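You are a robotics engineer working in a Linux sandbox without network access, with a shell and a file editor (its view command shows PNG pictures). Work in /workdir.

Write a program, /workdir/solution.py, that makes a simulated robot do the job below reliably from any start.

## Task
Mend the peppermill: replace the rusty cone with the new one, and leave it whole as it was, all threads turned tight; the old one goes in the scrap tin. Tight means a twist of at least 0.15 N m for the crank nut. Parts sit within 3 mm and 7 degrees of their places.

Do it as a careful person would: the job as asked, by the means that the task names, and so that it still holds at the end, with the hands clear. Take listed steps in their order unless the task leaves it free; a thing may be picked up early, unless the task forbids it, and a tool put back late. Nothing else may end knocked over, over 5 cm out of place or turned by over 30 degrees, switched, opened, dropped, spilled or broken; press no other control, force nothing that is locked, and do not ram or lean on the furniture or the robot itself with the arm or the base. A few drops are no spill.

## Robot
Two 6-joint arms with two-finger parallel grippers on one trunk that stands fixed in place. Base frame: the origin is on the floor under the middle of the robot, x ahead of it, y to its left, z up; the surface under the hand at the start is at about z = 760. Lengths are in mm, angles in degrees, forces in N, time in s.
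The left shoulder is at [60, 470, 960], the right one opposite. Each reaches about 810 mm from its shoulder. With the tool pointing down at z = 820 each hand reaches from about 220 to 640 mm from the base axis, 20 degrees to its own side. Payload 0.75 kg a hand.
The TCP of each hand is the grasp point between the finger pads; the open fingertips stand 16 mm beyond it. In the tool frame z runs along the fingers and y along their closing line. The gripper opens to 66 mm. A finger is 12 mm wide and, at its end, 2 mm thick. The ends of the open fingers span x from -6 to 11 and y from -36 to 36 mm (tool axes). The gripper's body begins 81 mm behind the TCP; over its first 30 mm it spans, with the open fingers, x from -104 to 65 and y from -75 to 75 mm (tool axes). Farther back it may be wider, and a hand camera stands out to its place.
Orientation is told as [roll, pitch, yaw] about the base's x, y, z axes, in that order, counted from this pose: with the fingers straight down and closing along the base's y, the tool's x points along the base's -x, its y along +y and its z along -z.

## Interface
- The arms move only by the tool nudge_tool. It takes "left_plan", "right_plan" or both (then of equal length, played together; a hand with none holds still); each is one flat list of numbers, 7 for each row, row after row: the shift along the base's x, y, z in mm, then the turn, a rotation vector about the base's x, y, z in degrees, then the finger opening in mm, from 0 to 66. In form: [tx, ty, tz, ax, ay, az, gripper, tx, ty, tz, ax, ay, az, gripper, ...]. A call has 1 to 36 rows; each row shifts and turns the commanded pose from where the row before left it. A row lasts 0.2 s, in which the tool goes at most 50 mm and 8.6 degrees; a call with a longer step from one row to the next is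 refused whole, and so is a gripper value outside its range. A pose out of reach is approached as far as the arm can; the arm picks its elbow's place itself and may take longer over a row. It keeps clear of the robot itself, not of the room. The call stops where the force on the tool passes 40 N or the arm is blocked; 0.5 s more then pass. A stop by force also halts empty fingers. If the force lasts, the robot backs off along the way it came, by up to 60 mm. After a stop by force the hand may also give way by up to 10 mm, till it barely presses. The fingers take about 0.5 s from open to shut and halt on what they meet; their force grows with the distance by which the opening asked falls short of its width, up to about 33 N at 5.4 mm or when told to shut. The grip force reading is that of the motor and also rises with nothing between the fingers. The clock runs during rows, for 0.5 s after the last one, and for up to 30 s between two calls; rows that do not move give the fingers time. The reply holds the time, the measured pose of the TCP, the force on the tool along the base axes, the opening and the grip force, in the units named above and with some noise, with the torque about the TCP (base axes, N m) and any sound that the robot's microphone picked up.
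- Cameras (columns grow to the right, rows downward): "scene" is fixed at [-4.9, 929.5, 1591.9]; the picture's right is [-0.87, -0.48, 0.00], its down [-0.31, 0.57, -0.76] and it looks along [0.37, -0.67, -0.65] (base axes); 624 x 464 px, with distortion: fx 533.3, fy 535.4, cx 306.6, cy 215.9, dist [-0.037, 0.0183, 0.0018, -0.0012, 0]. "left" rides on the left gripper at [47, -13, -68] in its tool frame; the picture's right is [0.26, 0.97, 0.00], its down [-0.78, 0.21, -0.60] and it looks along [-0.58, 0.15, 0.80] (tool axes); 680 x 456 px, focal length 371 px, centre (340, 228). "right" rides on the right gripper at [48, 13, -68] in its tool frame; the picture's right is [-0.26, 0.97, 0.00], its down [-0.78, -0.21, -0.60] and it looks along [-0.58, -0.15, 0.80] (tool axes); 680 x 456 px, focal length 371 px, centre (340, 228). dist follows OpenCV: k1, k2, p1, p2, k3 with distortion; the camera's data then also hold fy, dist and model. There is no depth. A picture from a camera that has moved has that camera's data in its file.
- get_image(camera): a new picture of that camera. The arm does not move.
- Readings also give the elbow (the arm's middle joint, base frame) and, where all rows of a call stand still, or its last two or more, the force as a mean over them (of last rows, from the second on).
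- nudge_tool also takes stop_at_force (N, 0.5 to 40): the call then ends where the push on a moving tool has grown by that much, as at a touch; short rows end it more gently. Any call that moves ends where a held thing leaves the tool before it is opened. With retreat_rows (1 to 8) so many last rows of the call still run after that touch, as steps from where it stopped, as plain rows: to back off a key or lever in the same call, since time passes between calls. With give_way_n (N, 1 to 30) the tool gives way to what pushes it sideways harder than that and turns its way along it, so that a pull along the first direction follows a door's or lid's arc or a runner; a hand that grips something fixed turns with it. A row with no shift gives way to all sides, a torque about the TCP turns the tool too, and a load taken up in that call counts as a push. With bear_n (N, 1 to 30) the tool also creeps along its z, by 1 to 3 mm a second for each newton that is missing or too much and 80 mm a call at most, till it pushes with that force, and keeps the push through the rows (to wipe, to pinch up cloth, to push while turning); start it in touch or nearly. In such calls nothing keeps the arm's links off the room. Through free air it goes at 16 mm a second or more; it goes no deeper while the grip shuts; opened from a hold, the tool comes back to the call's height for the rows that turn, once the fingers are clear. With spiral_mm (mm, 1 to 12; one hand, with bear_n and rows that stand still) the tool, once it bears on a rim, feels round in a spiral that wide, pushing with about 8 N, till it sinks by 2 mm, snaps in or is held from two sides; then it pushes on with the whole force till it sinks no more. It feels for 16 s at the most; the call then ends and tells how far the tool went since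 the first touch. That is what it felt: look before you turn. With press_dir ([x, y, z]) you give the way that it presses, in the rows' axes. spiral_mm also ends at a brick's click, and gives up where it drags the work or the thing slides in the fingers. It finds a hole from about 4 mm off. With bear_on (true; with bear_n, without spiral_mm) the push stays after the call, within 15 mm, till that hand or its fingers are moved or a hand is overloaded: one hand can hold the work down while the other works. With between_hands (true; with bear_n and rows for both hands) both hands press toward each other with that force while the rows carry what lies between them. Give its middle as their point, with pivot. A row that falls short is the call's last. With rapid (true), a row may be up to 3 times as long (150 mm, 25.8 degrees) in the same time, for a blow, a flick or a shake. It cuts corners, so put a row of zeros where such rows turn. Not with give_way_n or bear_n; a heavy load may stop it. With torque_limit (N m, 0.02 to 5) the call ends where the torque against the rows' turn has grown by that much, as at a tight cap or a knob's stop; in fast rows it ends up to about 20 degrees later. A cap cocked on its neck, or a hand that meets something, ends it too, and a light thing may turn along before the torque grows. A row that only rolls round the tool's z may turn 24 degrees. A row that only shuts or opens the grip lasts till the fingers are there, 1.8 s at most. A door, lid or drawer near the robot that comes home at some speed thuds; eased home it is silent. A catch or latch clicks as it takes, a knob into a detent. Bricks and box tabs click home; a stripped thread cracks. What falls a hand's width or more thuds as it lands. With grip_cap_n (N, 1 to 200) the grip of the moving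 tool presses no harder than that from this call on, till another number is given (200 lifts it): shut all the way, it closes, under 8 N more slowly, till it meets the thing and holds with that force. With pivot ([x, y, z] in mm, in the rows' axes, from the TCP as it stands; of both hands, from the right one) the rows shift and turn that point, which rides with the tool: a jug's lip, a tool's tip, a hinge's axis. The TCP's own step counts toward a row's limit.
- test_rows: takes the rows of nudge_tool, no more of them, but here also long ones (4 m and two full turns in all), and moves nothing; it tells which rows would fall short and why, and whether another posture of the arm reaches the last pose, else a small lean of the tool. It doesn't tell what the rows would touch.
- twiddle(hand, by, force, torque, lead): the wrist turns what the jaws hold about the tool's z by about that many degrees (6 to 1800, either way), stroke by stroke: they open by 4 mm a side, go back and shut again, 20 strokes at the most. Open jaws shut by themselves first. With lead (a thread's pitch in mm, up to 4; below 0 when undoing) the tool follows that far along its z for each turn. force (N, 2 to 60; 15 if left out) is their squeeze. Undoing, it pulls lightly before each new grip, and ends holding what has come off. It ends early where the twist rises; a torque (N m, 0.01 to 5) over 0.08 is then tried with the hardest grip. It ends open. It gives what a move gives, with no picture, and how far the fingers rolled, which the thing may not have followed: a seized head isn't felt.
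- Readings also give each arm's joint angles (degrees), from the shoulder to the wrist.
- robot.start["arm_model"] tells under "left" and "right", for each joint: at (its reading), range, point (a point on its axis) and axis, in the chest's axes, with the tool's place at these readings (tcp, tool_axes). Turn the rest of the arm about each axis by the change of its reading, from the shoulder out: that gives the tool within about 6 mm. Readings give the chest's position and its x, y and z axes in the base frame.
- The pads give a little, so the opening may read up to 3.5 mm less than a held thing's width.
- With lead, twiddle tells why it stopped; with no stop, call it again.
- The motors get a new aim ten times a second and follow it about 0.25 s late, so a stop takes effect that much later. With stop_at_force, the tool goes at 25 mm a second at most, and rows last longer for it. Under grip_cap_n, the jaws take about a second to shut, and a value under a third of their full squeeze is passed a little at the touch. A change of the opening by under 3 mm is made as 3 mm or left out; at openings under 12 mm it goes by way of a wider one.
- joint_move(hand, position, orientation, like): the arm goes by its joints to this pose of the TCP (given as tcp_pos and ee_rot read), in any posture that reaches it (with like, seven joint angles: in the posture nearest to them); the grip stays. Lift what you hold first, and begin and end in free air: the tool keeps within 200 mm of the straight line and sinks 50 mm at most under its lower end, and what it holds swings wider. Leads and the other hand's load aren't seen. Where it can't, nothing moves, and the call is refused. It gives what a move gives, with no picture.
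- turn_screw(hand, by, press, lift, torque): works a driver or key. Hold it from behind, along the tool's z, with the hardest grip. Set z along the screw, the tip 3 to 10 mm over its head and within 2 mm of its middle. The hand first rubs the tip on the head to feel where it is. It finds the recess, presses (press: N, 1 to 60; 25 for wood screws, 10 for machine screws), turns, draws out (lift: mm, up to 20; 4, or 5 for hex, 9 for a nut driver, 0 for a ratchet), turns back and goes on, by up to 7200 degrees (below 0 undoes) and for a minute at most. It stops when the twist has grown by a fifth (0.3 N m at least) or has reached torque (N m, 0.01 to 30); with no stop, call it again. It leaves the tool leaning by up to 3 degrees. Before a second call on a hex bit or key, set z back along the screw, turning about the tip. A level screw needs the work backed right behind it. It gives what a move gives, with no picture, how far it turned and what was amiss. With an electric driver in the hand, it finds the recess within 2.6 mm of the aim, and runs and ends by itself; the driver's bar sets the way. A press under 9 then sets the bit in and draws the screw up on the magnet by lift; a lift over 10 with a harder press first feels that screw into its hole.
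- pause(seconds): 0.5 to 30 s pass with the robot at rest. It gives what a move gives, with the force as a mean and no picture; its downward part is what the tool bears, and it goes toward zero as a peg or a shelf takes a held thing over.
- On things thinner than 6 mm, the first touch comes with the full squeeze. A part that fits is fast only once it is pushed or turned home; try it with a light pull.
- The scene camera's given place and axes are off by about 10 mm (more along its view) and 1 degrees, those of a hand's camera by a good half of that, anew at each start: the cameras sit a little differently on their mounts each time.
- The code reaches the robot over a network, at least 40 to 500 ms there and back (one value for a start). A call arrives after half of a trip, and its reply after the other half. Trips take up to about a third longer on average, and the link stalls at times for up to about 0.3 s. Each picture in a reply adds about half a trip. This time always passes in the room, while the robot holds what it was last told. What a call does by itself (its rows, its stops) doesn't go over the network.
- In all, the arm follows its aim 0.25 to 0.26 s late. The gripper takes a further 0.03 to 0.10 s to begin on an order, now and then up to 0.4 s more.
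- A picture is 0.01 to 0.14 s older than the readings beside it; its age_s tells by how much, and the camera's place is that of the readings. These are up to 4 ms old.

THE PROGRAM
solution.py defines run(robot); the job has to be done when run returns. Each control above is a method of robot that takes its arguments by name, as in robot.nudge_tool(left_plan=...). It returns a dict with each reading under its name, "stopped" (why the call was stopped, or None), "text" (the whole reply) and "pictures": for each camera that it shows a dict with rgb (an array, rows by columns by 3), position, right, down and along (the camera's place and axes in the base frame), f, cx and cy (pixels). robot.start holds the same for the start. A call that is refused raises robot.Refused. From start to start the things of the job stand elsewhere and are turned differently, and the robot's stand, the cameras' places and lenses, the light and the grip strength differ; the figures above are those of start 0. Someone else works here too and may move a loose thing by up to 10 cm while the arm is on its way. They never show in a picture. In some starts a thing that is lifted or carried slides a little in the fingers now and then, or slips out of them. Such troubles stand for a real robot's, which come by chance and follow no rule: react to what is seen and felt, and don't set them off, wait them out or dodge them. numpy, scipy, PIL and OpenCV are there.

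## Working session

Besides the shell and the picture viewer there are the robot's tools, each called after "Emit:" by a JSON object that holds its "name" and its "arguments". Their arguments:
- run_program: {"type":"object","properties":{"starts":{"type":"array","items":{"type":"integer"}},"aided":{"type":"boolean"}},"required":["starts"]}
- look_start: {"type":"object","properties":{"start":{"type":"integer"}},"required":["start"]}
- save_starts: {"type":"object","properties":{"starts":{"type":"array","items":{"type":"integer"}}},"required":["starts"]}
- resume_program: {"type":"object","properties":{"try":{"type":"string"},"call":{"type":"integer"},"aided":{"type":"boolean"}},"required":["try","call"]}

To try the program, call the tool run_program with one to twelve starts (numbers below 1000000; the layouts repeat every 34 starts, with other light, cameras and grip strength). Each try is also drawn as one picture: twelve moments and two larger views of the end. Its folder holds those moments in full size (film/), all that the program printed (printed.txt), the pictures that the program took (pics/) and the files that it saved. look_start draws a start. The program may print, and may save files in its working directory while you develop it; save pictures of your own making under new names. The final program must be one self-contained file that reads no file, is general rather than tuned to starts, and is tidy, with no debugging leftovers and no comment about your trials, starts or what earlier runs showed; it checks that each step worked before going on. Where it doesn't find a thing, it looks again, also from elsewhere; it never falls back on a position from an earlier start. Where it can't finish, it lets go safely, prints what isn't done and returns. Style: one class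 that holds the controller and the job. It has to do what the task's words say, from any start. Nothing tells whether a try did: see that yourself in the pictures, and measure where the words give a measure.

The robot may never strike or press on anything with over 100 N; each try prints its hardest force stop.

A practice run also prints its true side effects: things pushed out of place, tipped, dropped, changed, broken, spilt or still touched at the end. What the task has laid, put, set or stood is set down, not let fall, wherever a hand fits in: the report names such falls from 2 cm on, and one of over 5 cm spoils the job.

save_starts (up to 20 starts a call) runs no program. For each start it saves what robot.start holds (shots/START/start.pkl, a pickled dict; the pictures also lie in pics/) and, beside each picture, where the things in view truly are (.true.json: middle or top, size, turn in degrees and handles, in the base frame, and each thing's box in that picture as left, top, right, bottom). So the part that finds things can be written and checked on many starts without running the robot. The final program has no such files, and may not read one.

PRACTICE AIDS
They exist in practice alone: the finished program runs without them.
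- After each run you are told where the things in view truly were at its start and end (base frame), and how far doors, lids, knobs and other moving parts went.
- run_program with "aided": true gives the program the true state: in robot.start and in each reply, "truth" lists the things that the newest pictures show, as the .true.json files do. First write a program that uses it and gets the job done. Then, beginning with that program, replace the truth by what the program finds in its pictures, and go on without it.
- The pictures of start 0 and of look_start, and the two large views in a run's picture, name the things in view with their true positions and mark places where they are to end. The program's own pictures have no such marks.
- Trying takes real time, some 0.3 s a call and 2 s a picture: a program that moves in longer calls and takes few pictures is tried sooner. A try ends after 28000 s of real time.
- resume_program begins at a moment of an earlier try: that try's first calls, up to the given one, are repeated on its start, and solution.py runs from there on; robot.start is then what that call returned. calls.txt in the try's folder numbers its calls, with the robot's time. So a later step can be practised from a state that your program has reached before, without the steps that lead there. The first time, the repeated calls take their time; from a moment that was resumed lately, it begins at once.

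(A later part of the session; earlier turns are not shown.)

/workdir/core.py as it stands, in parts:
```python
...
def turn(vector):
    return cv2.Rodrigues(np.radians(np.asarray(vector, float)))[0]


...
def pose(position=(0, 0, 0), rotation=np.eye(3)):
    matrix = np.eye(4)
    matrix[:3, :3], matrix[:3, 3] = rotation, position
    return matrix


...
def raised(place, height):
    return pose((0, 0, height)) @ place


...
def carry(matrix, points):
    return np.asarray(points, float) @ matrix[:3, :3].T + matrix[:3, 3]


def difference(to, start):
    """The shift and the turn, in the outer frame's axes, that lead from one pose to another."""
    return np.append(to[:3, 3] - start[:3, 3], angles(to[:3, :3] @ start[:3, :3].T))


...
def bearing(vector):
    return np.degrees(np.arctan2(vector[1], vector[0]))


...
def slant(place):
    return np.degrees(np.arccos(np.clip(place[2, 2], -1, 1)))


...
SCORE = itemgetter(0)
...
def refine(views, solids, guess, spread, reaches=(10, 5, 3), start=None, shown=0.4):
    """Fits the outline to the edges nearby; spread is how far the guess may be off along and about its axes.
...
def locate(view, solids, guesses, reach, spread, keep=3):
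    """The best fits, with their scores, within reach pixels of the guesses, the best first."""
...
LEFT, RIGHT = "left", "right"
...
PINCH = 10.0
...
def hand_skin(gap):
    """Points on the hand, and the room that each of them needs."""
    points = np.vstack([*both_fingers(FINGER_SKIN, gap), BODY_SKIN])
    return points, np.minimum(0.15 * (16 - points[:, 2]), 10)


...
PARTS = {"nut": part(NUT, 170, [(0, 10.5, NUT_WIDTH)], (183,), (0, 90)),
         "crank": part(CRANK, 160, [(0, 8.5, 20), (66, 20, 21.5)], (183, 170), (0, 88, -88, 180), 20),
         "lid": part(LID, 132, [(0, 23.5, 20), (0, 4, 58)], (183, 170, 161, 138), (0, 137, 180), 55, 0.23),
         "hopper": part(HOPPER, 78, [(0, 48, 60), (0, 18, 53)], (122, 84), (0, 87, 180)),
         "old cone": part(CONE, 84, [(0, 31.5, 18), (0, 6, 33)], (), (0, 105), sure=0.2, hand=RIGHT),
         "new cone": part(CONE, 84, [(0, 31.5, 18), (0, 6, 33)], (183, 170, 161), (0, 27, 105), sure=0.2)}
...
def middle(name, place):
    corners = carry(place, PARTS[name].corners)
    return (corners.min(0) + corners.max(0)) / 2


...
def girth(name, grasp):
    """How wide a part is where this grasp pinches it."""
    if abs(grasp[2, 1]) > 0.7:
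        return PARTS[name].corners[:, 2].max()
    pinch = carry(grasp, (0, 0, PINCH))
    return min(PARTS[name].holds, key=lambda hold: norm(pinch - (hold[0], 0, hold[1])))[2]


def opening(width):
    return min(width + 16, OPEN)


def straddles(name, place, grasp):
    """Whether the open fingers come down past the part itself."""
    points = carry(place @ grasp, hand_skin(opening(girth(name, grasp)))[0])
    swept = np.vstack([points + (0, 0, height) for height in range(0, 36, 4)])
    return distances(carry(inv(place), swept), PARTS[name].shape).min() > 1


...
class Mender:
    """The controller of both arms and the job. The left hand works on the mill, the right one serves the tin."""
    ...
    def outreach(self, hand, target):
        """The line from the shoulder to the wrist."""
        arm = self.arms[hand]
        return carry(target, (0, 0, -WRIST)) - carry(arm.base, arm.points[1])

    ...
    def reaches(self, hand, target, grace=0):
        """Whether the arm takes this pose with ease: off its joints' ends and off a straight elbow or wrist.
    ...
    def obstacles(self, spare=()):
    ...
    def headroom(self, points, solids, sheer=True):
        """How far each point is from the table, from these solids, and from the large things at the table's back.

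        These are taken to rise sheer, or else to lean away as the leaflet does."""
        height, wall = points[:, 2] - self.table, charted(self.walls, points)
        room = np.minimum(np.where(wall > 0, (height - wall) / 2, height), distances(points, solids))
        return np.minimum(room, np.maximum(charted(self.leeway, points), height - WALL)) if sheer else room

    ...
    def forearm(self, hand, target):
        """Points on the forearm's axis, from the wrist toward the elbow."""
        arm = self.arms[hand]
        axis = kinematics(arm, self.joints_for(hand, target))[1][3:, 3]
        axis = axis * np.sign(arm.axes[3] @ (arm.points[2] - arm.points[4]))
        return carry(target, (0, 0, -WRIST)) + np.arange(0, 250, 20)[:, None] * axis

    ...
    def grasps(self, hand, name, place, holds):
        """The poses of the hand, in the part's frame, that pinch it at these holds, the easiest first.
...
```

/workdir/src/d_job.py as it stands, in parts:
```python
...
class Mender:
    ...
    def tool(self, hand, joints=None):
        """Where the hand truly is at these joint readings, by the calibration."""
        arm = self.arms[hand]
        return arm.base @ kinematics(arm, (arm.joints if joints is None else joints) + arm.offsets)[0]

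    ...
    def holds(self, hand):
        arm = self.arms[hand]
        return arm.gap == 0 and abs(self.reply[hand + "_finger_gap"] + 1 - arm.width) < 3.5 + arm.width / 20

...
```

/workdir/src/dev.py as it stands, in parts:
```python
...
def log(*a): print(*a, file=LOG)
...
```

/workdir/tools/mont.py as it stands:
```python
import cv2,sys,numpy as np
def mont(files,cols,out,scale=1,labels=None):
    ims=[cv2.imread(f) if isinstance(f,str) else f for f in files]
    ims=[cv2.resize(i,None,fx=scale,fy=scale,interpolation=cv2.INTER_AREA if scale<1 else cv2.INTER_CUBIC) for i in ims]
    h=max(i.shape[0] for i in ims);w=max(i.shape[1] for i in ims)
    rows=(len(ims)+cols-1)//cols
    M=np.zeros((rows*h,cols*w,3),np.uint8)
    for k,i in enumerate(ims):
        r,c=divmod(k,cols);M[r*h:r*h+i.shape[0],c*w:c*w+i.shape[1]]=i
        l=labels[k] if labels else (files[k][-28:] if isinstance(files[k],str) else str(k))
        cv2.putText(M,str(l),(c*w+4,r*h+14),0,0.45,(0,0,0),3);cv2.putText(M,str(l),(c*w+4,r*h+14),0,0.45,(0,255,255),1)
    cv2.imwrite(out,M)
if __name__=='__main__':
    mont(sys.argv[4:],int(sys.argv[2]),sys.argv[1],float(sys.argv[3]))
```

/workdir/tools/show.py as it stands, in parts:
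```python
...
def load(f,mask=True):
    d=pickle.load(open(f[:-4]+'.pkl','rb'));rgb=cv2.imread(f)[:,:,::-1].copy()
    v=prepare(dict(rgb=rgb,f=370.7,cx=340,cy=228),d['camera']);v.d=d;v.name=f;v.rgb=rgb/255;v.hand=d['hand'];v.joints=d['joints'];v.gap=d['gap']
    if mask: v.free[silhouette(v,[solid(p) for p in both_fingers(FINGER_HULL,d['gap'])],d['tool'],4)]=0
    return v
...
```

View /workdir/v/m.png

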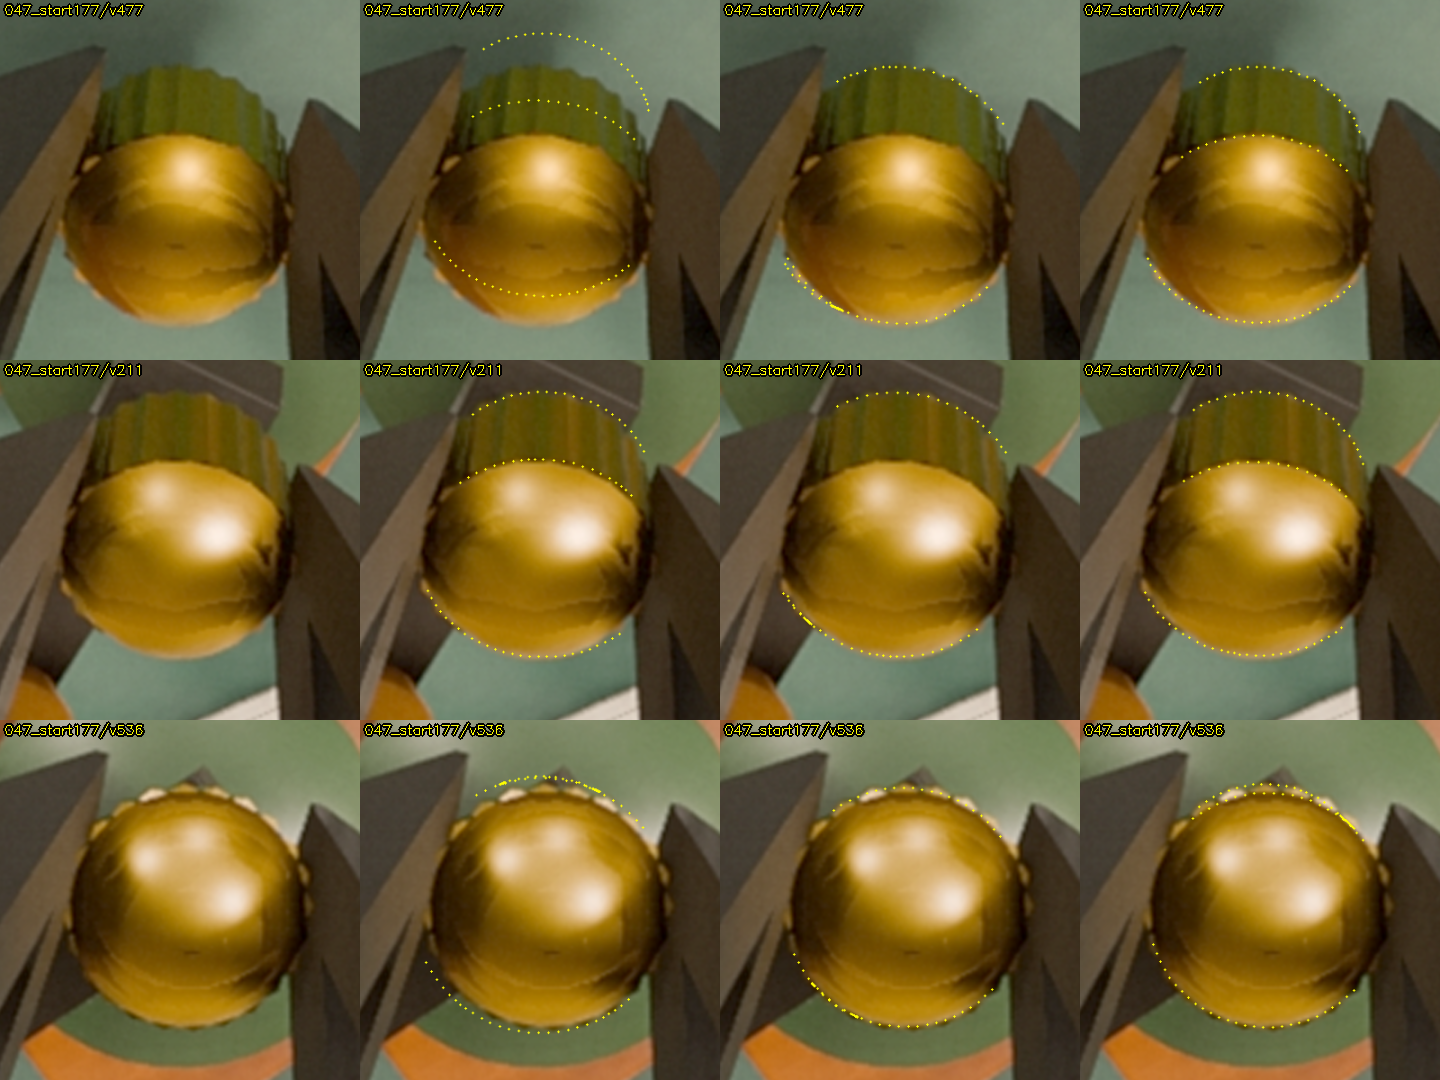

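```bash
cd /workdir; ls runs | cut -c1-3 | sort | uniq -c | tr '\n' ' '; echo; python3 - <<'E'
import glob,re,numpy as np
for f in sorted(glob.glob('runs/0[34]*/log.txt')):
    prev=None
    for l in open(f):
        m=re.match(r'#(\d+) grip (.*?) (\d\.\d\d) \[(.*)\]',l)
        if m:
            d=np.array(m[4].split(),float)
            if (np.linalg.norm(d[:3])>3.5 or np.linalg.norm(d[3:])>6) and float(m[3])>0.2: print(f[5:-8],l.strip())
E
```

```text
      1 002       1 004       1 005       3 006       1 007       1 008       1 009       1 010       1 011       8 012       4 013       4 014       4 015       3 016       2 017       1 018       1 019       1 020       3 021       2 022       2 023       1 024       1 025       1 026       1 027       1 028       1 029       1 030       1 031       6 032       6 033       6 034       8 035       1 036       6 037       6 038       8 039       8 040       1 041       1 042      10 043      12 044      12 045      10 046       6 047 
032_start0 #196 grip crank 0.56 [ 0.3 -0.1  1.3  9.1 -4.8 -0.2]
032_start0 #283 grip old cone 0.40 [ 1.3  1.2  1.3  0.4 -0.7 13.6]
032_start0 #315 grip old cone 0.44 [-0.7  1.9 -5.2  1.8  0.8  1.2]
032_start0 #512 grip old cone 0.45 [-0.6  2.8 -6.   3.9  0.4  1.7]
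032_start0 #659 grip new cone 0.45 [ 0.8  0.2 -3.7  0.1 -1.5  9.2]
032_start10 #224 grip crank 0.56 [-0.1 -0.9  0.6 10.  -1.6  0.3]
032_start10 #295 grip old cone 0.44 [-0.1 -0.2  2.2 -1.2 -1.4  9.8]
032_start10 #430 grip old cone 0.37 [ 1.   1.2 -0.1  0.8  0.2 -7. ]
032_start2 #216 grip crank 0.49 [-0.3  0.8  0.9 10.2 -2.1  0.3]
032_start2 #285 grip old cone 0.42 [ -1.4   1.    2.   -1.   -1.5 -11.8]
032_start2 #311 grip old cone 0.46 [ 0.4  1.  -0.2  0.2  0.2  8.8]
032_start2 #343 grip old cone 0.47 [-0.4 -0.4 -6.3 -1.1  1.   0.4]
032_start2 #619 grip nut 0.53 [-0.5  1.2  0.5  7.1  3.4  0.1]
032_start4 #337 grip old cone 0.43 [ -0.6   1.4   2.1  -0.4  -1.1 -10.6]
032_start8 #208 grip crank 0.55 [ 0.6  0.6  1.3  9.8 -3.7  0.3]
032_start8 #280 grip old cone 0.36 [-0.7  0.9  2.3 -0.8 -1.1 10.7]
032_start9 #229 grip crank 0.50 [-1.  -1.1  0.8  9.4 -3.8 -0. ]
032_start9 #299 grip old cone 0.37 [ 0.2 -0.   2.  -0.4 -1.2 -9.6]
032_start9 #324 grip old cone 0.40 [ 1.1 -0.8  0.2 -0.3 -0.   9.3]
032_start9 #403 grip hopper 0.65 [ 1.2  1.4 -4.5  1.7 -1.3 -0.8]
033_start13 #131 grip new cone 0.50 [-0.9  1.4  0.3  2.2  1.2  9.1]
033_start13 #152 grip new cone 0.42 [-1.2  3.2  0.6  6.1  2.3  0.1]
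033_start13 #169 grip new cone 0.40 [-1.1  3.3  0.8  6.1  2.   0.5]
033_start4 #63 grip new cone 0.41 [-1.5 -0.1  4.2  3.7 -9.9  0.8]
034_start12 #242 grip crank 0.58 [-0.3 -0.1  0.7 10.1 -2.5  0.2]
034_start13 #226 grip crank 0.51 [-0.  -0.3  0.9  9.9 -2.9 -0.1]
034_start13 #299 grip old cone 0.40 [ 0.  -0.3  1.5 -1.3 -1.2  6.8]
034_start15 #216 grip crank 0.49 [ 0.9  0.1  1.2  9.4 -4.4 -0.3]
034_start15 #292 grip old cone 0.40 [-0.1  0.5  1.7 -0.3 -1.3  9.6]
034_start16 #323 grip crank 0.48 [-0.2  1.4  1.6  9.  -5.2  0. ]
034_start16 #393 grip old cone 0.43 [ 0.  -0.6 -0.9 -0.7 -0.7 -8.6]
034_start16 #424 grip old cone 0.37 [ 1.6 -1.8 -0.1 -0.2  0.5 -7.2]
034_start4 #269 grip crank 0.54 [ 0.2 -0.4  0.7 10.2  1.1  0. ]
034_start9 #234 grip crank 0.52 [ 0.2  0.7  1.3  9.4 -4.2 -0.1]
034_start9 #296 grip old cone 0.35 [ 0.   0.   1.3 -0.7 -0.8 11.4]
035_start17 #228 grip crank 0.46 [ 0.8  0.3  1.3 10.  -2.2 -0.1]
035_start17 #290 grip old cone 0.39 [ 0.1 -0.1  2.  -1.7 -1.6 -9.9]
035_start17 #319 grip old cone 0.40 [ 0.1  0.7  0.1  0.2 -0.3 -6.2]
035_start17 #355 grip new cone 0.45 [ 0.9 -0.2  0.1  0.2 -0.2 -9.8]
035_start18 #231 grip crank 0.61 [ 0.1 -0.7 -0.   8.5  5.3 -0.2]
035_start18 #295 grip old cone 0.42 [ -0.5  -0.2   1.4  -0.2  -0.9 -11.3]
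035_start19 #83 grip new cone 0.43 [  1.3   0.9  -0.7   0.7   1.4 -12. ]
035_start19 #261 grip crank 0.45 [-0.1 -1.  -0.2  9.9  0.9 -0.2]
035_start19 #325 grip old cone 0.37 [-0.6  0.8  0.9 -0.8 -1.  12.1]
035_start19 #357 grip old cone 0.39 [ 0.2 -0.4  0.3 -0.2 -0.2  6.2]
035_start19 #520 grip crank 0.44 [ 2.3  0.3 -2.9 -0.7 -1.8 -0.7]
035_start20 #255 grip crank 0.46 [-0.3  0.   1.  10.3 -0.6 -0.1]
035_start20 #325 grip old cone 0.37 [-0.6  0.4  2.5 -0.5 -1.6 -8.3]
035_start20 #355 grip old cone 0.44 [ 1.4  1.3 -0.4  0.6  0.2 -7.2]
035_start21 #234 grip crank 0.51 [ 0.1 -0.4  1.  10.4 -2.1 -0. ]
035_start21 #305 grip old cone 0.40 [ 0.2  0.3  2.1 -0.8 -1.6 -8.1]
035_start22 #242 grip crank 0.53 [-0.3 -0.3  1.1  9.8 -3.8 -0.1]
035_start22 #307 grip old cone 0.43 [ 0.2 -0.5  2.  -1.1 -1.   8.2]
035_start23 #231 grip crank 0.43 [ 0.4  0.5  0.7 10.2 -0.5 -0.2]
035_start23 #302 grip old cone 0.42 [ -0.2  -0.5   2.3  -0.1  -1.6 -12.3]
035_start23 #371 grip new cone 0.46 [ 1.1  0.  -0.1  0.  -0.8 -8. ]
037_start24 #246 grip crank 0.57 [ 0.3 -0.4  0.3  9.8  2.5 -0.2]
037_start26 #229 grip crank 0.51 [ 0.3 -0.   0.8 10.1  1.7 -0.2]
037_start26 #297 grip old cone 0.38 [-0.4 -0.1  1.7 -0.8 -1.4 11.6]
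037_start26 #336 grip old cone 0.42 [ 1.5  2.7 -0.6 -0.3  0.3 -8.4]
037_start27 #249 grip crank 0.55 [ 0.6 -0.7 -0.5  8.2  4.8  0. ]
037_start27 #299 grip hopper 0.65 [-1.2 -0.7 -5.5 -1.   1.7 -5.8]
037_start27 #418 grip new cone 0.44 [ 0.4 -0.4  1.1 -0.1 -1.1  7.9]
037_start28 #223 grip crank 0.51 [ 0.9 -0.6  0.1  9.6  3.2 -0.2]
037_start28 #300 grip old cone 0.31 [-0.1  0.3  0.1 -0.2  0.1  9. ]
037_start28 #367 grip new cone 0.43 [  0.8  -1.8  -0.2  -0.5  -0.2 -13.6]
037_start29 #326 grip crank 0.43 [-0.6  1.2  1.7 10.4  1.7 -0.2]
037_start29 #395 grip old cone 0.31 [ -0.6   0.4   1.3  -0.3  -0.4 -10.6]
037_start29 #537 grip hopper 0.69 [ -2.8   1.2 -15.9  -0.7  -0.    1.1]
037_start30 #252 grip crank 0.59 [ 0.5 -0.2  0.   9.4  3.6 -0.1]
037_start30 #284 grip lid 0.63 [-0.2  0.  -3.5 -0.1  0.3 -0.1]
037_start30 #331 grip old cone 0.46 [-0.4 -1.  -3.7 -1.9 -1.6 -7.5]
038_start10 #208 grip crank 0.56 [ 0.1 -0.4  0.6 10.2 -1.5 -0.2]
038_start22 #234 grip crank 0.54 [-0.8 -0.1  1.   9.8 -3.5  0.3]
038_start22 #411 grip old cone 0.36 [-0.3 -0.5 -8.2 -0.3  0.4  0.6]
038_start22 #715 grip crank 0.42 [-0.2 -1.7  0.8 -6.2  6.1  0.5]
038_start31 #226 grip crank 0.50 [-0.5  0.6  1.5 10.5 -1.8  0.1]
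038_start31 #317 grip old cone 0.40 [-0.2 -0.   1.6 -1.3 -0.9 -7.8]
038_start31 #433 grip hopper 0.69 [ -3.7   1.9 -12.9   0.1   0.6   3.1]
038_start31 #462 grip lid 0.61 [-0.4  0.5 -5.9  1.3  1.1  0.5]
038_start32 #266 grip crank 0.42 [-0.1  0.1  0.5 14.1  2.6 -0.3]
038_start32 #343 grip old cone 0.32 [ -0.4   0.4   1.5   0.1  -0.8 -12.3]
038_start33 #224 grip crank 0.50 [-0.4  0.3  0.9 10.3 -1.9 -0.2]
038_start33 #294 grip old cone 0.40 [-0.6  0.7  2.  -0.9 -0.8  8. ]
038_start4 #247 grip crank 0.55 [-0.1 -0.2  0.1  9.8  2.2  0.1]
039_start35 #227 grip crank 0.50 [-0.3  0.5  1.3 10.3  1.5 -0.2]
039_start35 #290 grip old cone 0.42 [ 0.4  0.5  2.1  0.2 -1.5 10.2]
039_start35 #486 grip crank 0.25 [ 0.6  0.5  4.5 -0.3  4.9  0.1]
039_start35 #488 grip crank 0.25 [-0.8 -3.8  0.9 -0.  -1.3 -3.3]
039_start36 #266 grip crank 0.46 [ 0.5 -0.5  1.1  9.8 -1.6  0. ]
039_start36 #333 grip old cone 0.42 [ -0.2  -0.9   2.   -1.4  -1.1 -10.8]
039_start39 #240 grip crank 0.55 [-0.6 -0.2  0.5 10.2  0.7  0.1]
039_start39 #340 grip old cone 0.40 [ -0.3  -0.1   1.8  -0.2  -1.3 -10.9]
039_start39 #440 grip new cone 0.37 [-5.   0.   0.5  5.9  0.  -0.8]
039_start39 #693 grip nut 0.48 [-4.   1.6 -0.1  4.3 10.6 -2.6]
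039_start40 #240 grip crank 0.48 [ 0.2  0.1  0.9 10.3 -2.4  0.1]
039_start40 #301 grip old cone 0.37 [  0.2  -0.5   0.9  -0.8  -1.5 -10.6]
039_start61 #246 grip crank 0.57 [ 0.7 -0.4  0.2  8.5  5.1 -0.1]
039_start62 #229 grip crank 0.51 [-0.   0.7  0.9 10.   2.5 -0.2]
039_start62 #295 grip old cone 0.38 [ -0.4  -0.6   0.3  -0.7   0.  -11. ]
039_start63 #243 grip crank 0.51 [-0.1 -0.2  0.2  9.8  1.8 -0.1]
039_start63 #268 grip lid 0.57 [ 0.1  0.3 -5.2  0.6  0.1 -0.1]
039_start63 #309 grip old cone 0.35 [ -0.7   0.1   0.5   0.    0.1 -11.5]
039_start63 #598 grip crank 0.45 [ 1.3  2.  -0.2  5.4 -7.5 -3. ]
039_start66 #228 grip crank 0.49 [-0.2 -0.1  1.1 10.2  1.6 -0.4]
039_start66 #295 grip old cone 0.35 [-0.3  0.8  1.2  0.3 -0.6  8.5]
040_start35 #202 grip crank 0.50 [-0.5 -0.1  1.3 10.5  1.1 -0.1]
040_start35 #267 grip old cone 0.42 [  0.3   0.6   2.2  -0.5  -1.3 -12.4]
040_start41 #205 grip crank 0.56 [ 0.7  0.1  0.3  8.9  4.6 -0.1]
040_start41 #251 grip hopper 0.67 [-0.8 -1.6 -4.7 -2.6  1.2  1.2]
040_start41 #516 grip hopper 0.64 [-1.2  1.3 -4.7  1.6  1.5 -1.5]
040_start41 #635 grip crank 0.44 [-0.   1.9  3.1  0.7  3.5 -0.1]
040_start41 #637 grip crank 0.45 [-0.6 -0.7  3.7 -5.8 -0.  -0.3]
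040_start41 #661 grip crank 0.43 [-0.5 -0.6  3.7 -5.4 -0.  -0.4]
040_start41 #686 grip crank 0.42 [ 2.7  2.2  1.   6.1 -3.5 -1.2]
040_start42 #230 grip crank 0.54 [ 0.4 -0.3  0.7  9.8 -3.2 -0.2]
040_start42 #301 grip old cone 0.41 [ -1.1  -0.    2.   -0.6  -1.1 -11. ]
040_start43 #240 grip crank 0.55 [-0.5  0.1  1.2  9.6 -3.6  0.2]
040_start43 #308 grip old cone 0.38 [ -1.    0.2   1.9  -0.8  -1.1 -11.2]
040_start43 #376 grip new cone 0.38 [ 1.2 -1.1 -0.3 -0.1 -0.9 10.7]
040_start44 #223 grip crank 0.51 [ 0.1 -0.5  1.5 10.4 -2.4 -0. ]
040_start45 #72 grip new cone 0.43 [-0.2 -0.9  0.8 -0.1 -4.5 -6.5]
040_start45 #259 grip crank 0.47 [-0.4 -0.3  0.6  9.   4.8  0.2]
040_start45 #330 grip old cone 0.37 [  0.4  -0.3   1.7  -0.5  -1.5 -10.7]
040_start45 #524 grip crank 0.44 [-2.  -4.8  1.9 -3.9  0.1 -2.6]
040_start45 #588 grip crank 0.38 [ 1.8 -3.4 -4.   3.1  0.8 -1.7]
040_start61 #242 grip crank 0.56 [ 1.  -0.5  0.7  8.7  5.   0.1]
040_start66 #223 grip crank 0.48 [-0.1 -0.2  1.1 10.4  1.7 -0.2]
040_start66 #289 grip old cone 0.35 [ -0.7   0.7   0.8   0.   -0.8 -10.9]
041_start42 #514 grip new cone 0.44 [ 0.6 -0.6  0.6 -0.1 -0.7 -7.4]
043_start100 #240 grip crank 0.52 [ 0.1 -0.7  0.5 10.1  1.8 -0.1]
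043_start100 #303 grip old cone 0.35 [ -0.6   0.4   1.6  -0.6  -0.8 -11.1]
043_start101 #216 grip crank 0.45 [ 0.1 -0.2  0.7 10.3 -1.6 -0.3]
043_start101 #281 grip old cone 0.33 [-0.3  0.7  1.6 -1.  -1.2  8. ]
043_start102 #233 grip crank 0.50 [ 0.2 -0.7  0.3  9.4 -4.4  0. ]
043_start102 #257 grip lid 0.65 [-0.1  0.2 -6.5  0.3  0.5 -2. ]
043_start102 #298 grip old cone 0.42 [ 0.1  0.6  2.1 -0.7 -1.1 -9.1]
043_start103 #219 grip crank 0.52 [-0.5 -0.8  0.9 10.4  1.5  0.1]
043_start103 #285 grip old cone 0.45 [-0.8  0.3  2.2 -0.8 -0.9  9.9]
043_start104 #297 grip crank 0.50 [-0.7  0.1  1.7 10.5 -1.4  0.1]
043_start104 #369 grip old cone 0.44 [-1.4  0.3  2.3 -1.1 -1.3 10.6]
043_start105 #226 grip crank 0.53 [ 1.  -1.  -0.4  9.6  3.5  0.1]
043_start106 #275 grip crank 0.48 [ 0.8 -0.8 -0.4  9.6  1.4 -0.1]
043_start106 #277 grip crank 0.52 [-0.2 -0.1 -1.4  0.5  8.5 -0. ]
043_start107 #91 grip new cone 0.47 [ 0.  -2.9 -2.2 -1.6 -0.1 -0.5]
043_start107 #297 grip crank 0.56 [-0.3 -0.5  0.9 10.2 -0.1  0.1]
043_start107 #363 grip old cone 0.43 [ -0.1   0.4   1.7  -0.7  -1.4 -10.1]
043_start108 #242 grip crank 0.44 [-0.1 -0.6  0.6 10.6 -0.   0.1]
043_start108 #304 grip old cone 0.39 [  0.3   0.4   1.   -0.1   0.2 -13.2]
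043_start109 #222 grip crank 0.50 [ 0.3 -0.7  0.3  8.4  6.1 -0. ]
043_start109 #297 grip hopper 0.67 [-0.4  1.2 -3.8  2.   0.9  0. ]
044_start110 #242 grip crank 0.54 [ 0.5 -0.7  1.1  9.2 -4.5 -0.1]
044_start110 #306 grip old cone 0.37 [ 0.  -0.1  1.7 -0.4 -1.1 12. ]
044_start111 #235 grip crank 0.55 [-0.5 -0.5  0.8  9.4 -4.1  0.2]
044_start111 #303 grip old cone 0.39 [-0.7  1.   1.3 -0.2 -1.  -9.6]
044_start111 #334 grip old cone 0.40 [-0.3  0.5 -0.1 -0.3  0.  -6.6]
044_start112 #213 grip crank 0.51 [-0.9 -0.2  1.8 10.5 -1.2  0.2]
044_start112 #557 grip crank 0.42 [ 0.4  0.1 -1.1  8.2 -1.5 -1.6]
044_start113 #266 grip crank 0.53 [ 0.1 -0.5  0.8  9.7  3.7  0.1]
044_start113 #331 grip old cone 0.43 [ 0.3  0.4  2.1 -0.2 -1.4 -8.3]
044_start114 #246 grip crank 0.45 [ 0.2 -1.   0.6  9.8 -2.4 -0.3]
044_start114 #311 grip old cone 0.31 [-0.5  0.9  1.9 -0.5 -2.   6. ]
044_start115 #201 grip crank 0.54 [ 0.3 -0.9  0.7 10.  -2.3 -0.2]
044_start116 #209 grip crank 0.47 [-0.6  0.1  1.1  9.7  3.6 -0. ]
044_start116 #277 grip old cone 0.34 [-0.9 -0.4  1.7 -0.4 -0.3  9.4]
044_start116 #406 grip lid 0.65 [ 0.2 -0.1 -4.7  0.6  0.4  0.7]
044_start116 #459 grip crank 0.44 [-0.9  0.1  4.1  3.1  4.2  1.7]
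044_start117 #242 grip crank 0.53 [ 0.8 -0.5  1.4  9.5 -5.1  0. ]
044_start117 #337 grip old cone 0.34 [-0.1  0.7  1.5 -0.5 -0.7  7.1]
044_start117 #428 grip old cone 0.42 [-0.7 -0.5 -3.5 -1.   1.7 12.7]
044_start118 #240 grip crank 0.51 [-0.4 -0.8  0.6  8.4 -5.6 -0.2]
044_start118 #302 grip old cone 0.36 [-0.8 -0.1  1.5 -0.3 -0.5 -6.7]
044_start119 #235 grip crank 0.51 [-0.2 -0.3  1.1 10.2 -2.8  0.4]
044_start119 #311 grip old cone 0.40 [-0.7  1.   1.9 -0.9 -1.1 11. ]
044_start120 #242 grip crank 0.55 [ 0.8 -1.4 -0.5  9.   3.9  0.1]
044_start120 #310 grip old cone 0.37 [ -1.   -0.    1.7  -0.5  -0.3 -10.7]
044_start121 #245 grip crank 0.51 [ 0.5  0.1  0.8 10.2  0.7 -0.5]
044_start121 #315 grip old cone 0.41 [ -0.4   0.1   1.7  -0.6  -1.1 -11. ]
044_start121 #364 grip old cone 0.43 [-0.4  1.3 -0.  -0.4  1.1  7.6]
044_start121 #428 grip hopper 0.62 [-1.2  1.2 -4.3  1.7  1.6 -2.2]
047_start138 #294 grip crank 0.40 [-0.4 -1.2  0.3 10.2 -2.5 -0. ]
047_start138 #363 grip old cone 0.37 [-0.2  0.4  0.9 -1.  -1.1 -9.6]
047_start138 #396 grip old cone 0.48 [-0.5 -1.   0.7  0.3 -0.5  6.5]
047_start154 #247 grip crank 0.53 [ 0.5 -1.  -0.3  9.   4.4 -0. ]
047_start154 #315 grip old cone 0.37 [ -0.1   0.1   1.6  -0.7  -1.2 -11.7]
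047_start156 #228 grip crank 0.48 [-0.1 -0.8  0.6 10.4 -0.8 -0.2]
047_start156 #301 grip old cone 0.42 [  0.    0.4   1.8  -0.5  -1.9 -11.5]
047_start172 #284 grip crank 0.46 [-0.6 -0.6  1.4 10.2 -1.9  0.3]
047_start174 #304 grip crank 0.46 [ 0.6 -0.8 -0.6  9.   2.3 -0.3]
047_start177 #231 grip crank 0.54 [ 1.2 -0.7 -0.9  8.8  4.1 -0.1]
047_start177 #477 grip nut 0.64 [  1.3  -0.4   7.7  -2.5 -26.3   2.1]
047_start177 #560 grip nut 0.61 [ 0.   0.6 -7.5  0.1  0.7  1.2]
```

```bash
cd /workdir; cat tools/t15.py; cat > tools/t21.py <<'E'
import sys, pickle, glob, time; sys.path.insert(0,'/workdir')
from core import *
np.set_printoptions(suppress=True,precision=1,linewidth=160)
def st(p):
    m = Mender.__new__(Mender); m.__dict__.update(pickle.load(open(p,'rb'))[0]); return m
m=st('runs/047_start177/state_597.pkl')
name='nut'; place=m.places[name]; print(place, m.mill[:3,3], bearing(m.mill[:,0]), m.table, middle(name,place))
for hand in (LEFT,RIGHT):
    gs=m.grasps(hand,name,place,PARTS[name].holds); print(hand,len(gs))
    solids=m.obstacles([name,'board','tin'])
    rows=[]
    for g in gs:
        t=place@g; pts,need=hand_skin(opening(girth(name,g)))
        hr=min((m.headroom(carry(p,pts),solids,False)-0.15*need).min() for p in (t,raised(t,35)))
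        k=(m.headroom(carry(t,pts),solids,False)-0.15*need).argmin()
        r=all(m.reaches(hand,p) for p in (t,raised(t,35)))
        fa=m.headroom(m.forearm(hand,t),solids,False).min()
        rows.append((hr,r,fa,straddles(name,place,g),180-slant(t),bearing(t[:,1]),*pts[k],*carry(t,pts[k]),norm(m.outreach(hand,t))))
    rows=np.array(rows,float)
    print('reach',rows[:,1].sum(),'room',(rows[:,0]>0).sum(),'forearm',(rows[:,2]>32).sum(),'straddle',rows[:,3].sum())
    ok=rows[(rows[:,1]>0)&(rows[:,3]>0)]
    print(ok[np.argsort(-ok[:,0])][:10])
E
python3 tools/t21.py
```

```text
import sys, pickle, glob; sys.path.insert(0,'/workdir')
from core import *
ims=[]
for r in sys.argv[1:]:
    f=sorted(glob.glob(f'runs/{r}/state_*.pkl'), key=lambda s:int(s.split('_')[-1][:-4]))[0]
    m = Mender.__new__(Mender); m.__dict__.update(pickle.load(open(f,'rb'))[0])
    im=np.zeros((*m.room.shape,3),np.uint8); im[m.room>0]=(90,160,90); im[m.walls>0]=(0,120,255); im[m.leeway==0]=(0,0,220)
    for p,c in ((m.mill,(255,255,255)),(m.tin,(255,0,255)),(m.board,(0,255,255))):
        if p is not None: i,j=((p[:2,3]-CELLS[0,0])/CELL).astype(int); cv2.circle(im,(int(j),int(i)),8,c,1)
    im=im[::-1,::-1].copy(); cv2.putText(im,r[-3:],(2,172),0,.5,(255,255,255)); ims.append(np.pad(im,((2,2),(2,2),(0,0)),constant_values=128))
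while len(ims)%4: ims.append(0*ims[0])
cv2.imwrite('v/chart.png',np.vstack([np.hstack(ims[k:k+4]) for k in range(0,len(ims),4)]))
[[  0.3   0.5   0.8 497.7]
 [  0.9  -0.2  -0.3  99.1]
 [  0.    0.9  -0.5 774. ]
 [  0.    0.    0.    1. ]] [391.3 128.9 758.8] -57.889922567645996 758.490698672517 [504.   97.2 770.3]
left 192
reach 33.0 room 0 forearm 60 straddle 92.0
[[  -3.4    1.    48.5    1.     6.6   75.3 -104.    28.   -88.   620.6  105.9  859.   579.4]
 [  -9.3    1.    62.5    1.    19.4  -96.5 -104.    28.  -112.   413.4  122.   897.5  559.8]
 [ -14.2    1.    62.4    1.    19.4   83.5 -104.    28.   -88.   623.   139.5  845.   559.8]
 [ -19.5    1.    48.5    1.     6.6 -104.7 -104.    28.  -135.   408.   110.3  917.4  579.4]
 [ -21.1    1.    14.7    1.    14.9   67.4   65.     0.   -58.   432.6  120.8  818.1  545. ]
 [ -21.1    1.    33.5    1.    14.9   75.3   65.     0.   -58.   432.8  121.4  818.1  529.7]
 [ -21.2    1.     6.1    1.    22.2   59.2   65.     0.   -58.   432.3  120.4  818.   557.2]
 [ -21.2    1.    48.8    1.    22.3   83.5   65.     0.   -58.   432.9  121.9  818.   512.2]
 [ -24.5    1.     6.1    1.    22.2 -120.8 -104.     0.   -88.   390.7  137.   838.3  557.2]
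 [ -25.3    1.    14.7    1.    14.9 -112.6 -104.     0.   -88.   390.2  136.   838.1  545. ]]
right 186
reach 0.0 room 0 forearm 50 straddle 92.0
[]
```

```bash
cd /workdir; cat > tools/t22.py <<'E'
import sys,re; sys.path[:0]=['/workdir','/workdir/tools']
from show import *
from multiprocessing import Pool
jobs=[]
for f in sorted(glob.glob('runs/04[347]*/log.txt')):
    for l in open(f):
        m=re.match(r'#(\d+) grip (.*?) (\d\.\d\d) \[(.*)\]',l)
        if m:
            d=np.array(m[4].split(),float)
            if norm(d[:3])<2 and norm(d[3:])<3 and float(m[3])>PARTS[m[2]].sure+0.1: jobs.append((f[:-7]+'v%03d.png'%int(m[1]),m[2]))
def one(a):
    k,(f,name)=a
    v=load(f);d=v.d;tool=d['tool'];shape=PARTS[name].shape
    s0,ref=refine([v],shape,tool@d['grip'],(1.5,1.5,2,4,4,3))
    rng=np.random.default_rng(k)
    a=rng.uniform(0,360);r=rng.uniform(2,9);t=np.clip(rng.normal()*6,-20,20)*(rng.random()<.6)
    grip=pose((r*np.cos(np.radians(a)),0,r*np.sin(np.radians(a))+PINCH),turn([0,t,0]))@pose((0,0,-PINCH))@inv(tool)@ref
    guess=tool@grip
    first=refine([v],shape,guess,(1.5,1.5,2,4,4,3))
    pivots=[tool@pose((0,0,PINCH),turn([0,tilt,0]))@pose((0,0,-PINCH))@grip for tilt in range(-30,31,10)]
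    fits=locate(v,shape,pivots,30,(4,4,4,8,8,8),7)
    three=locate(v,shape,pivots,30,(4,4,4,8,8,8),3)
    return dict(f=f,name=name,ref=ref,s0=s0,guess=guess,tool=tool,first=first,fits=fits,three=three)
if __name__=='__main__':
    by={}
    for j in jobs: by.setdefault(j[1],[]).append(j)
    sel=[j for n in by for j in by[n][:70]]
    print({n:len(by[n]) for n in by})
    with Pool(2) as p: R=p.map(one,list(enumerate(sel)),4)
    pickle.dump(R,open('v/grips.pkl','wb'))
E
time OMP_NUM_THREADS=1 OPENBLAS_NUM_THREADS=1 python3 tools/t22.py
```

```text
{'nut': 126, 'crank': 90, 'lid': 110, 'hopper': 111, 'old cone': 81, 'new cone': 62}
real	4m56.264s
user	9m12.043s
sys	0m18.643s
```

```bash
cd /workdir; cat > tools/t23.py <<'E'
import sys; sys.path[:0]=['/workdir','/workdir/tools']
from show import *
R=pickle.load(open('v/grips.pkl','rb'))
def err(r,p): return norm((inv(r['ref'])@p)[:2,3]), abs((inv(r['ref'])@p)[2,3]), slant(inv(r['ref'])@p)
def away(r,p):
    c=np.array([0,0,PARTS[r['name']].holds[0][1]])
    return norm(carry(p,c)-carry(r['guess'],c)), slant(inv(r['guess'])@p)
def side(r,p):
    c=np.array([0,0,PARTS[r['name']].holds[0][1]]); t=inv(r['tool'])
    return abs(carry(t@p,c)[1]-carry(t@r['guess'],c)[1])
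def test(label,always,key,wm,wd,ws=0,thr=0.14):
    out={}
    for r in R:
        sure=PARTS[r['name']].sure; best=r['first']
        if always or best[0]<sure+thr:
            best=max([best]+r[key],key=lambda f:f[0]*(1-wm*away(r,f[1])[0]-wd*away(r,f[1])[1]-ws*side(r,f[1])))
        e=err(r,best[1]); o=out.setdefault(r['name'],[0,0,0])
        o[0]+=1
        if best[0]<=sure:o[1]+=1
        elif e[0]>2 or e[1]>3.5 or e[2]>7:o[2]+=1
    print('%-26s'%label,*['%s u%d w%d;'%(n[:5],*o[1:]) for n,o in out.items()],'total',sum(o[1]+o[2] for o in out.values()))
test('now',0,'three',0,0)
for al in (0,1):
  for key in ('three','fits'):
    for wm,wd,ws in ((0,0,0),(0,.005,0),(0,.01,0),(0.01,.005,0),(0.01,.01,0),(0,0.015,0),(0,.005,0.05),(0,.01,.05)):
        test(f'{al} {key} {wm} {wd} {ws}',al,key,wm,wd,ws)
E
python3 tools/t23.py
```

```text
now                        nut u0 w12; crank u0 w0; lid u0 w0; hoppe u0 w0; old c u0 w0; new c u0 w2; total 14
0 three 0 0 0              nut u0 w12; crank u0 w0; lid u0 w0; hoppe u0 w0; old c u0 w0; new c u0 w2; total 14
0 three 0 0.005 0          nut u0 w7; crank u0 w0; lid u0 w0; hoppe u0 w0; old c u0 w0; new c u0 w2; total 9
0 three 0 0.01 0           nut u0 w6; crank u0 w0; lid u0 w0; hoppe u0 w0; old c u0 w0; new c u0 w2; total 8
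0 three 0.01 0.005 0       nut u0 w8; crank u0 w0; lid u0 w0; hoppe u0 w0; old c u0 w0; new c u0 w2; total 10
0 three 0.01 0.01 0        nut u0 w6; crank u0 w0; lid u0 w0; hoppe u0 w0; old c u0 w0; new c u0 w2; total 8
0 three 0 0.015 0          nut u0 w6; crank u0 w0; lid u0 w0; hoppe u0 w0; old c u0 w0; new c u0 w2; total 8
0 three 0 0.005 0.05       nut u0 w6; crank u0 w0; lid u0 w0; hoppe u0 w0; old c u0 w0; new c u0 w2; total 8
0 three 0 0.01 0.05        nut u0 w6; crank u0 w0; lid u0 w0; hoppe u0 w0; old c u0 w0; new c u0 w2; total 8
0 fits 0 0 0               nut u0 w9; crank u0 w0; lid u0 w0; hoppe u0 w0; old c u0 w0; new c u0 w2; total 11
0 fits 0 0.005 0           nut u0 w2; crank u0 w0; lid u0 w0; hoppe u0 w0; old c u0 w0; new c u0 w2; total 4
0 fits 0 0.01 0            nut u0 w1; crank u0 w0; lid u0 w0; hoppe u0 w0; old c u0 w0; new c u0 w2; total 3
0 fits 0.01 0.005 0        nut u0 w2; crank u0 w0; lid u0 w0; hoppe u0 w0; old c u0 w0; new c u0 w2; total 4
0 fits 0.01 0.01 0         nut u0 w1; crank u0 w0; lid u0 w0; hoppe u0 w0; old c u0 w0; new c u0 w2; total 3
0 fits 0 0.015 0           nut u0 w1; crank u0 w0; lid u0 w0; hoppe u0 w0; old c u0 w0; new c u0 w2; total 3
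0 fits 0 0.005 0.05        nut u0 w1; crank u0 w0; lid u0 w0; hoppe u0 w0; old c u0 w0; new c u0 w2; total 3
0 fits 0 0.01 0.05         nut u0 w1; crank u0 w0; lid u0 w0; hoppe u0 w0; old c u0 w0; new c u0 w2; total 3
1 three 0 0 0              nut u0 w12; crank u0 w0; lid u0 w0; hoppe u0 w0; old c u0 w0; new c u0 w1; total 13
1 three 0 0.005 0          nut u0 w6; crank u0 w0; lid u0 w0; hoppe u0 w0; old c u0 w0; new c u0 w1; total 7
1 three 0 0.01 0           nut u0 w5; crank u0 w0; lid u0 w0; hoppe u0 w0; old c u0 w0; new c u0 w1; total 6
1 three 0.01 0.005 0       nut u0 w7; crank u0 w0; lid u0 w0; hoppe u0 w0; old c u0 w0; new c u0 w1; total 8
1 three 0.01 0.01 0        nut u0 w5; crank u0 w0; lid u0 w0; hoppe u0 w0; old c u0 w0; new c u0 w1; total 6
1 three 0 0.015 0          nut u0 w5; crank u0 w0; lid u0 w0; hoppe u0 w0; old c u0 w0; new c u0 w1; total 6
1 three 0 0.005 0.05       nut u0 w5; crank u0 w0; lid u0 w0; hoppe u0 w0; old c u0 w0; new c u0 w1; total 6
1 three 0 0.01 0.05        nut u0 w5; crank u0 w0; lid u0 w0; hoppe u0 w0; old c u0 w0; new c u0 w1; total 6
1 fits 0 0 0               nut u0 w8; crank u0 w0; lid u0 w0; hoppe u0 w0; old c u0 w0; new c u0 w0; total 8
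1 fits 0 0.005 0           nut u0 w1; crank u0 w0; lid u0 w0; hoppe u0 w0; old c u0 w0; new c u0 w0; total 1
1 fits 0 0.01 0            nut u0 w0; crank u0 w0; lid u0 w0; hoppe u0 w0; old c u0 w0; new c u0 w0; total 0
1 fits 0.01 0.005 0        nut u0 w1; crank u0 w0; lid u0 w0; hoppe u0 w0; old c u0 w0; new c u0 w0; total 1
1 fits 0.01 0.01 0         nut u0 w0; crank u0 w0; lid u0 w0; hoppe u0 w0; old c u0 w0; new c u0 w0; total 0
1 fits 0 0.015 0           nut u0 w0; crank u0 w0; lid u0 w0; hoppe u0 w0; old c u0 w0; new c u0 w0; total 0
1 fits 0 0.005 0.05        nut u0 w0; crank u0 w0; lid u0 w0; hoppe u0 w0; old c u0 w0; new c u0 w0; total 0
1 fits 0 0.01 0.05         nut u0 w0; crank u0 w0; lid u0 w0; hoppe u0 w0; old c u0 w0; new c u0 w0; total 0
```

```bash
cd /workdir; cat > tools/t24.py <<'E'
import sys,re; sys.path[:0]=['/workdir','/workdir/tools']
from show import *
from multiprocessing import Pool
jobs=[]
for f in sorted(glob.glob('runs/04[0347]*/log.txt')+glob.glob('runs/039*/log.txt')):
    for l in open(f):
        m=re.match(r'#(\d+) grip (.*?) (\d\.\d\d) \[(.*)\]',l)
        if m:
            d=np.array(m[4].split(),float)
            big=norm(d[:3])>2.5 or norm(d[3:5])>4
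            if (big and (m[2]!='crank' or len(jobs)%3==0)) or (f[5:8]=='044' and int(m[1])%2==0) or (m[2]=='nut' and f[5:8]>'042'): jobs.append((f[:-7]+'v%03d.png'%int(m[1]),m[2]))
def one(a):
    k,(f,name)=a
    v=load(f);d=v.d;tool=d['tool'];shape=PARTS[name].shape
    grip=d['grip'];guess=tool@grip
    first=refine([v],shape,guess,(1.5,1.5,2,4,4,3))
    pivots=[tool@pose((0,0,PINCH),turn([0,tilt,0]))@pose((0,0,-PINCH))@grip for tilt in range(-30,31,10)]
    fits=locate(v,shape,pivots,30,(4,4,4,8,8,8),7)
    three=locate(v,shape,pivots,30,(4,4,4,8,8,8),3) if first[0]<PARTS[name].sure+0.14 else []
    s0,ref=max([first]+three,key=SCORE)
    return dict(f=f,name=name,ref=ref,s0=s0,guess=guess,tool=tool,first=first,fits=fits,three=three)
if __name__=='__main__':
    print(len(jobs))
    with Pool(2) as p: R=p.map(one,list(enumerate(jobs)),4)
    pickle.dump(R,open('v/grips2.pkl','wb'))
E
time OMP_NUM_THREADS=1 OPENBLAS_NUM_THREADS=1 python3 tools/t24.py
cat > tools/t23.py <<'E'
import sys; sys.path[:0]=['/workdir','/workdir/tools']
from show import *
def err(r,p): return norm((inv(r['ref'])@p)[:2,3]), abs((inv(r['ref'])@p)[2,3]), slant(inv(r['ref'])@p)
def test(R,bonus,wd,verbose=False):
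    out={}
    for r in R:
        sure=PARTS[r['name']].sure
        best=max([r['first']]+r['fits'],key=lambda f:f[0]*(1-wd*slant(inv(r['guess'])@f[1]))*(bonus if f is r['first'] else 1))
        e=err(r,best[1]); o=out.setdefault(r['name'],[0,0,0,0])
        o[0]+=1; o[3]+=best is not r['first']
        if best[0]<=sure:o[1]+=1
        elif e[0]>2 or e[1]>3.5 or e[2]>7:
            o[2]+=1
            if verbose: print('   ',r['f'],r['name'],'old %.2f'%r['s0'],difference(r['ref'],r['guess']),'new %.2f'%best[0],difference(best[1],r['guess']))
    print(bonus,wd,*['%s %d u%d w%d sw%d;'%(n[:5],*o) for n,o in out.items()])
A,B=(pickle.load(open(f,'rb')) for f in ('v/grips.pkl','v/grips2.pkl'))
for bonus in (1,1.1,1.2,1.3):
    test(A,bonus,.01); test(B,bonus,.01,bonus==1.2)
E
python3 tools/t23.py
```

```text
286
1 0.01 nut 70 u0 w0 sw69; crank 70 u0 w0 sw69; lid 70 u0 w0 sw65; hoppe 70 u0 w0 sw69; old c 70 u0 w0 sw69; new c 62 u0 w0 sw61;
1 0.01 crank 39 u0 w0 sw31; hoppe 39 u0 w0 sw32; new c 26 u0 w0 sw22; nut 130 u0 w4 sw106; lid 30 u0 w0 sw25; old c 22 u0 w0 sw19;
1.1 0.01 nut 70 u0 w0 sw57; crank 70 u0 w0 sw55; lid 70 u0 w0 sw53; hoppe 70 u0 w0 sw65; old c 70 u0 w0 sw56; new c 62 u0 w1 sw47;
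1.1 0.01 crank 39 u0 w2 sw15; hoppe 39 u0 w0 sw4; new c 26 u0 w0 sw3; nut 130 u0 w3 sw6; lid 30 u0 w0 sw1; old c 22 u0 w0 sw6;
1.2 0.01 nut 70 u0 w0 sw54; crank 70 u0 w1 sw51; lid 70 u0 w0 sw53; hoppe 70 u0 w0 sw64; old c 70 u0 w0 sw55; new c 62 u0 w1 sw47;
    runs/039_start39/v693.png nut old 0.50 [-3.76  1.57  0.2   4.61 10.09  0.27] new 0.40 [-0.48  1.03  0.06  1.91 -1.36  0.17]
    runs/039_start63/v598.png crank old 0.45 [ 1.3   2.03 -0.21  5.43 -7.54 -2.98] new 0.38 [ 0.06  0.51  0.18  0.4   0.43 -0.78]
    runs/044_start112/v484.png crank old 0.34 [-1.15  1.85 -4.85  2.57 -3.39 -1.59] new 0.32 [-0.68  0.13 -0.01 -0.07  0.26 -0.64]
    runs/047_start177/v477.png nut old 0.64 [  1.27  -0.39   7.69  -2.49 -26.3    2.07] new 0.60 [ 4.01 -0.59 -0.39 -0.54 -0.15  0.64]
    runs/047_start177/v536.png nut old 0.45 [ 1.12 -0.03 -0.05  0.02 -0.33 -0.06] new 0.64 [ 0.85  0.36 -7.13 -0.86  2.51 -0.75]
    runs/047_start177/v548.png nut old 0.44 [-0.41 -0.05  0.07 -0.99  0.59 -0.19] new 0.62 [ 1.46 -0.31 -7.01 -3.33 -7.24  0.52]
1.2 0.01 crank 39 u0 w2 sw15; hoppe 39 u0 w0 sw4; new c 26 u0 w0 sw2; nut 130 u0 w4 sw4; lid 30 u0 w0 sw1; old c 22 u0 w0 sw5;
1.3 0.01 nut 70 u0 w1 sw52; crank 70 u0 w3 sw46; lid 70 u0 w0 sw53; hoppe 70 u0 w0 sw64; old c 70 u0 w0 sw55; new c 62 u0 w2 sw46;
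1.3 0.01 crank 39 u0 w2 sw14; hoppe 39 u0 w0 sw4; new c 26 u0 w0 sw2; nut 130 u0 w3 sw3; lid 30 u0 w0 sw1; old c 22 u0 w0 sw4;
real	1m29.938s
user	2m49.929s
sys	0m6.967s
```

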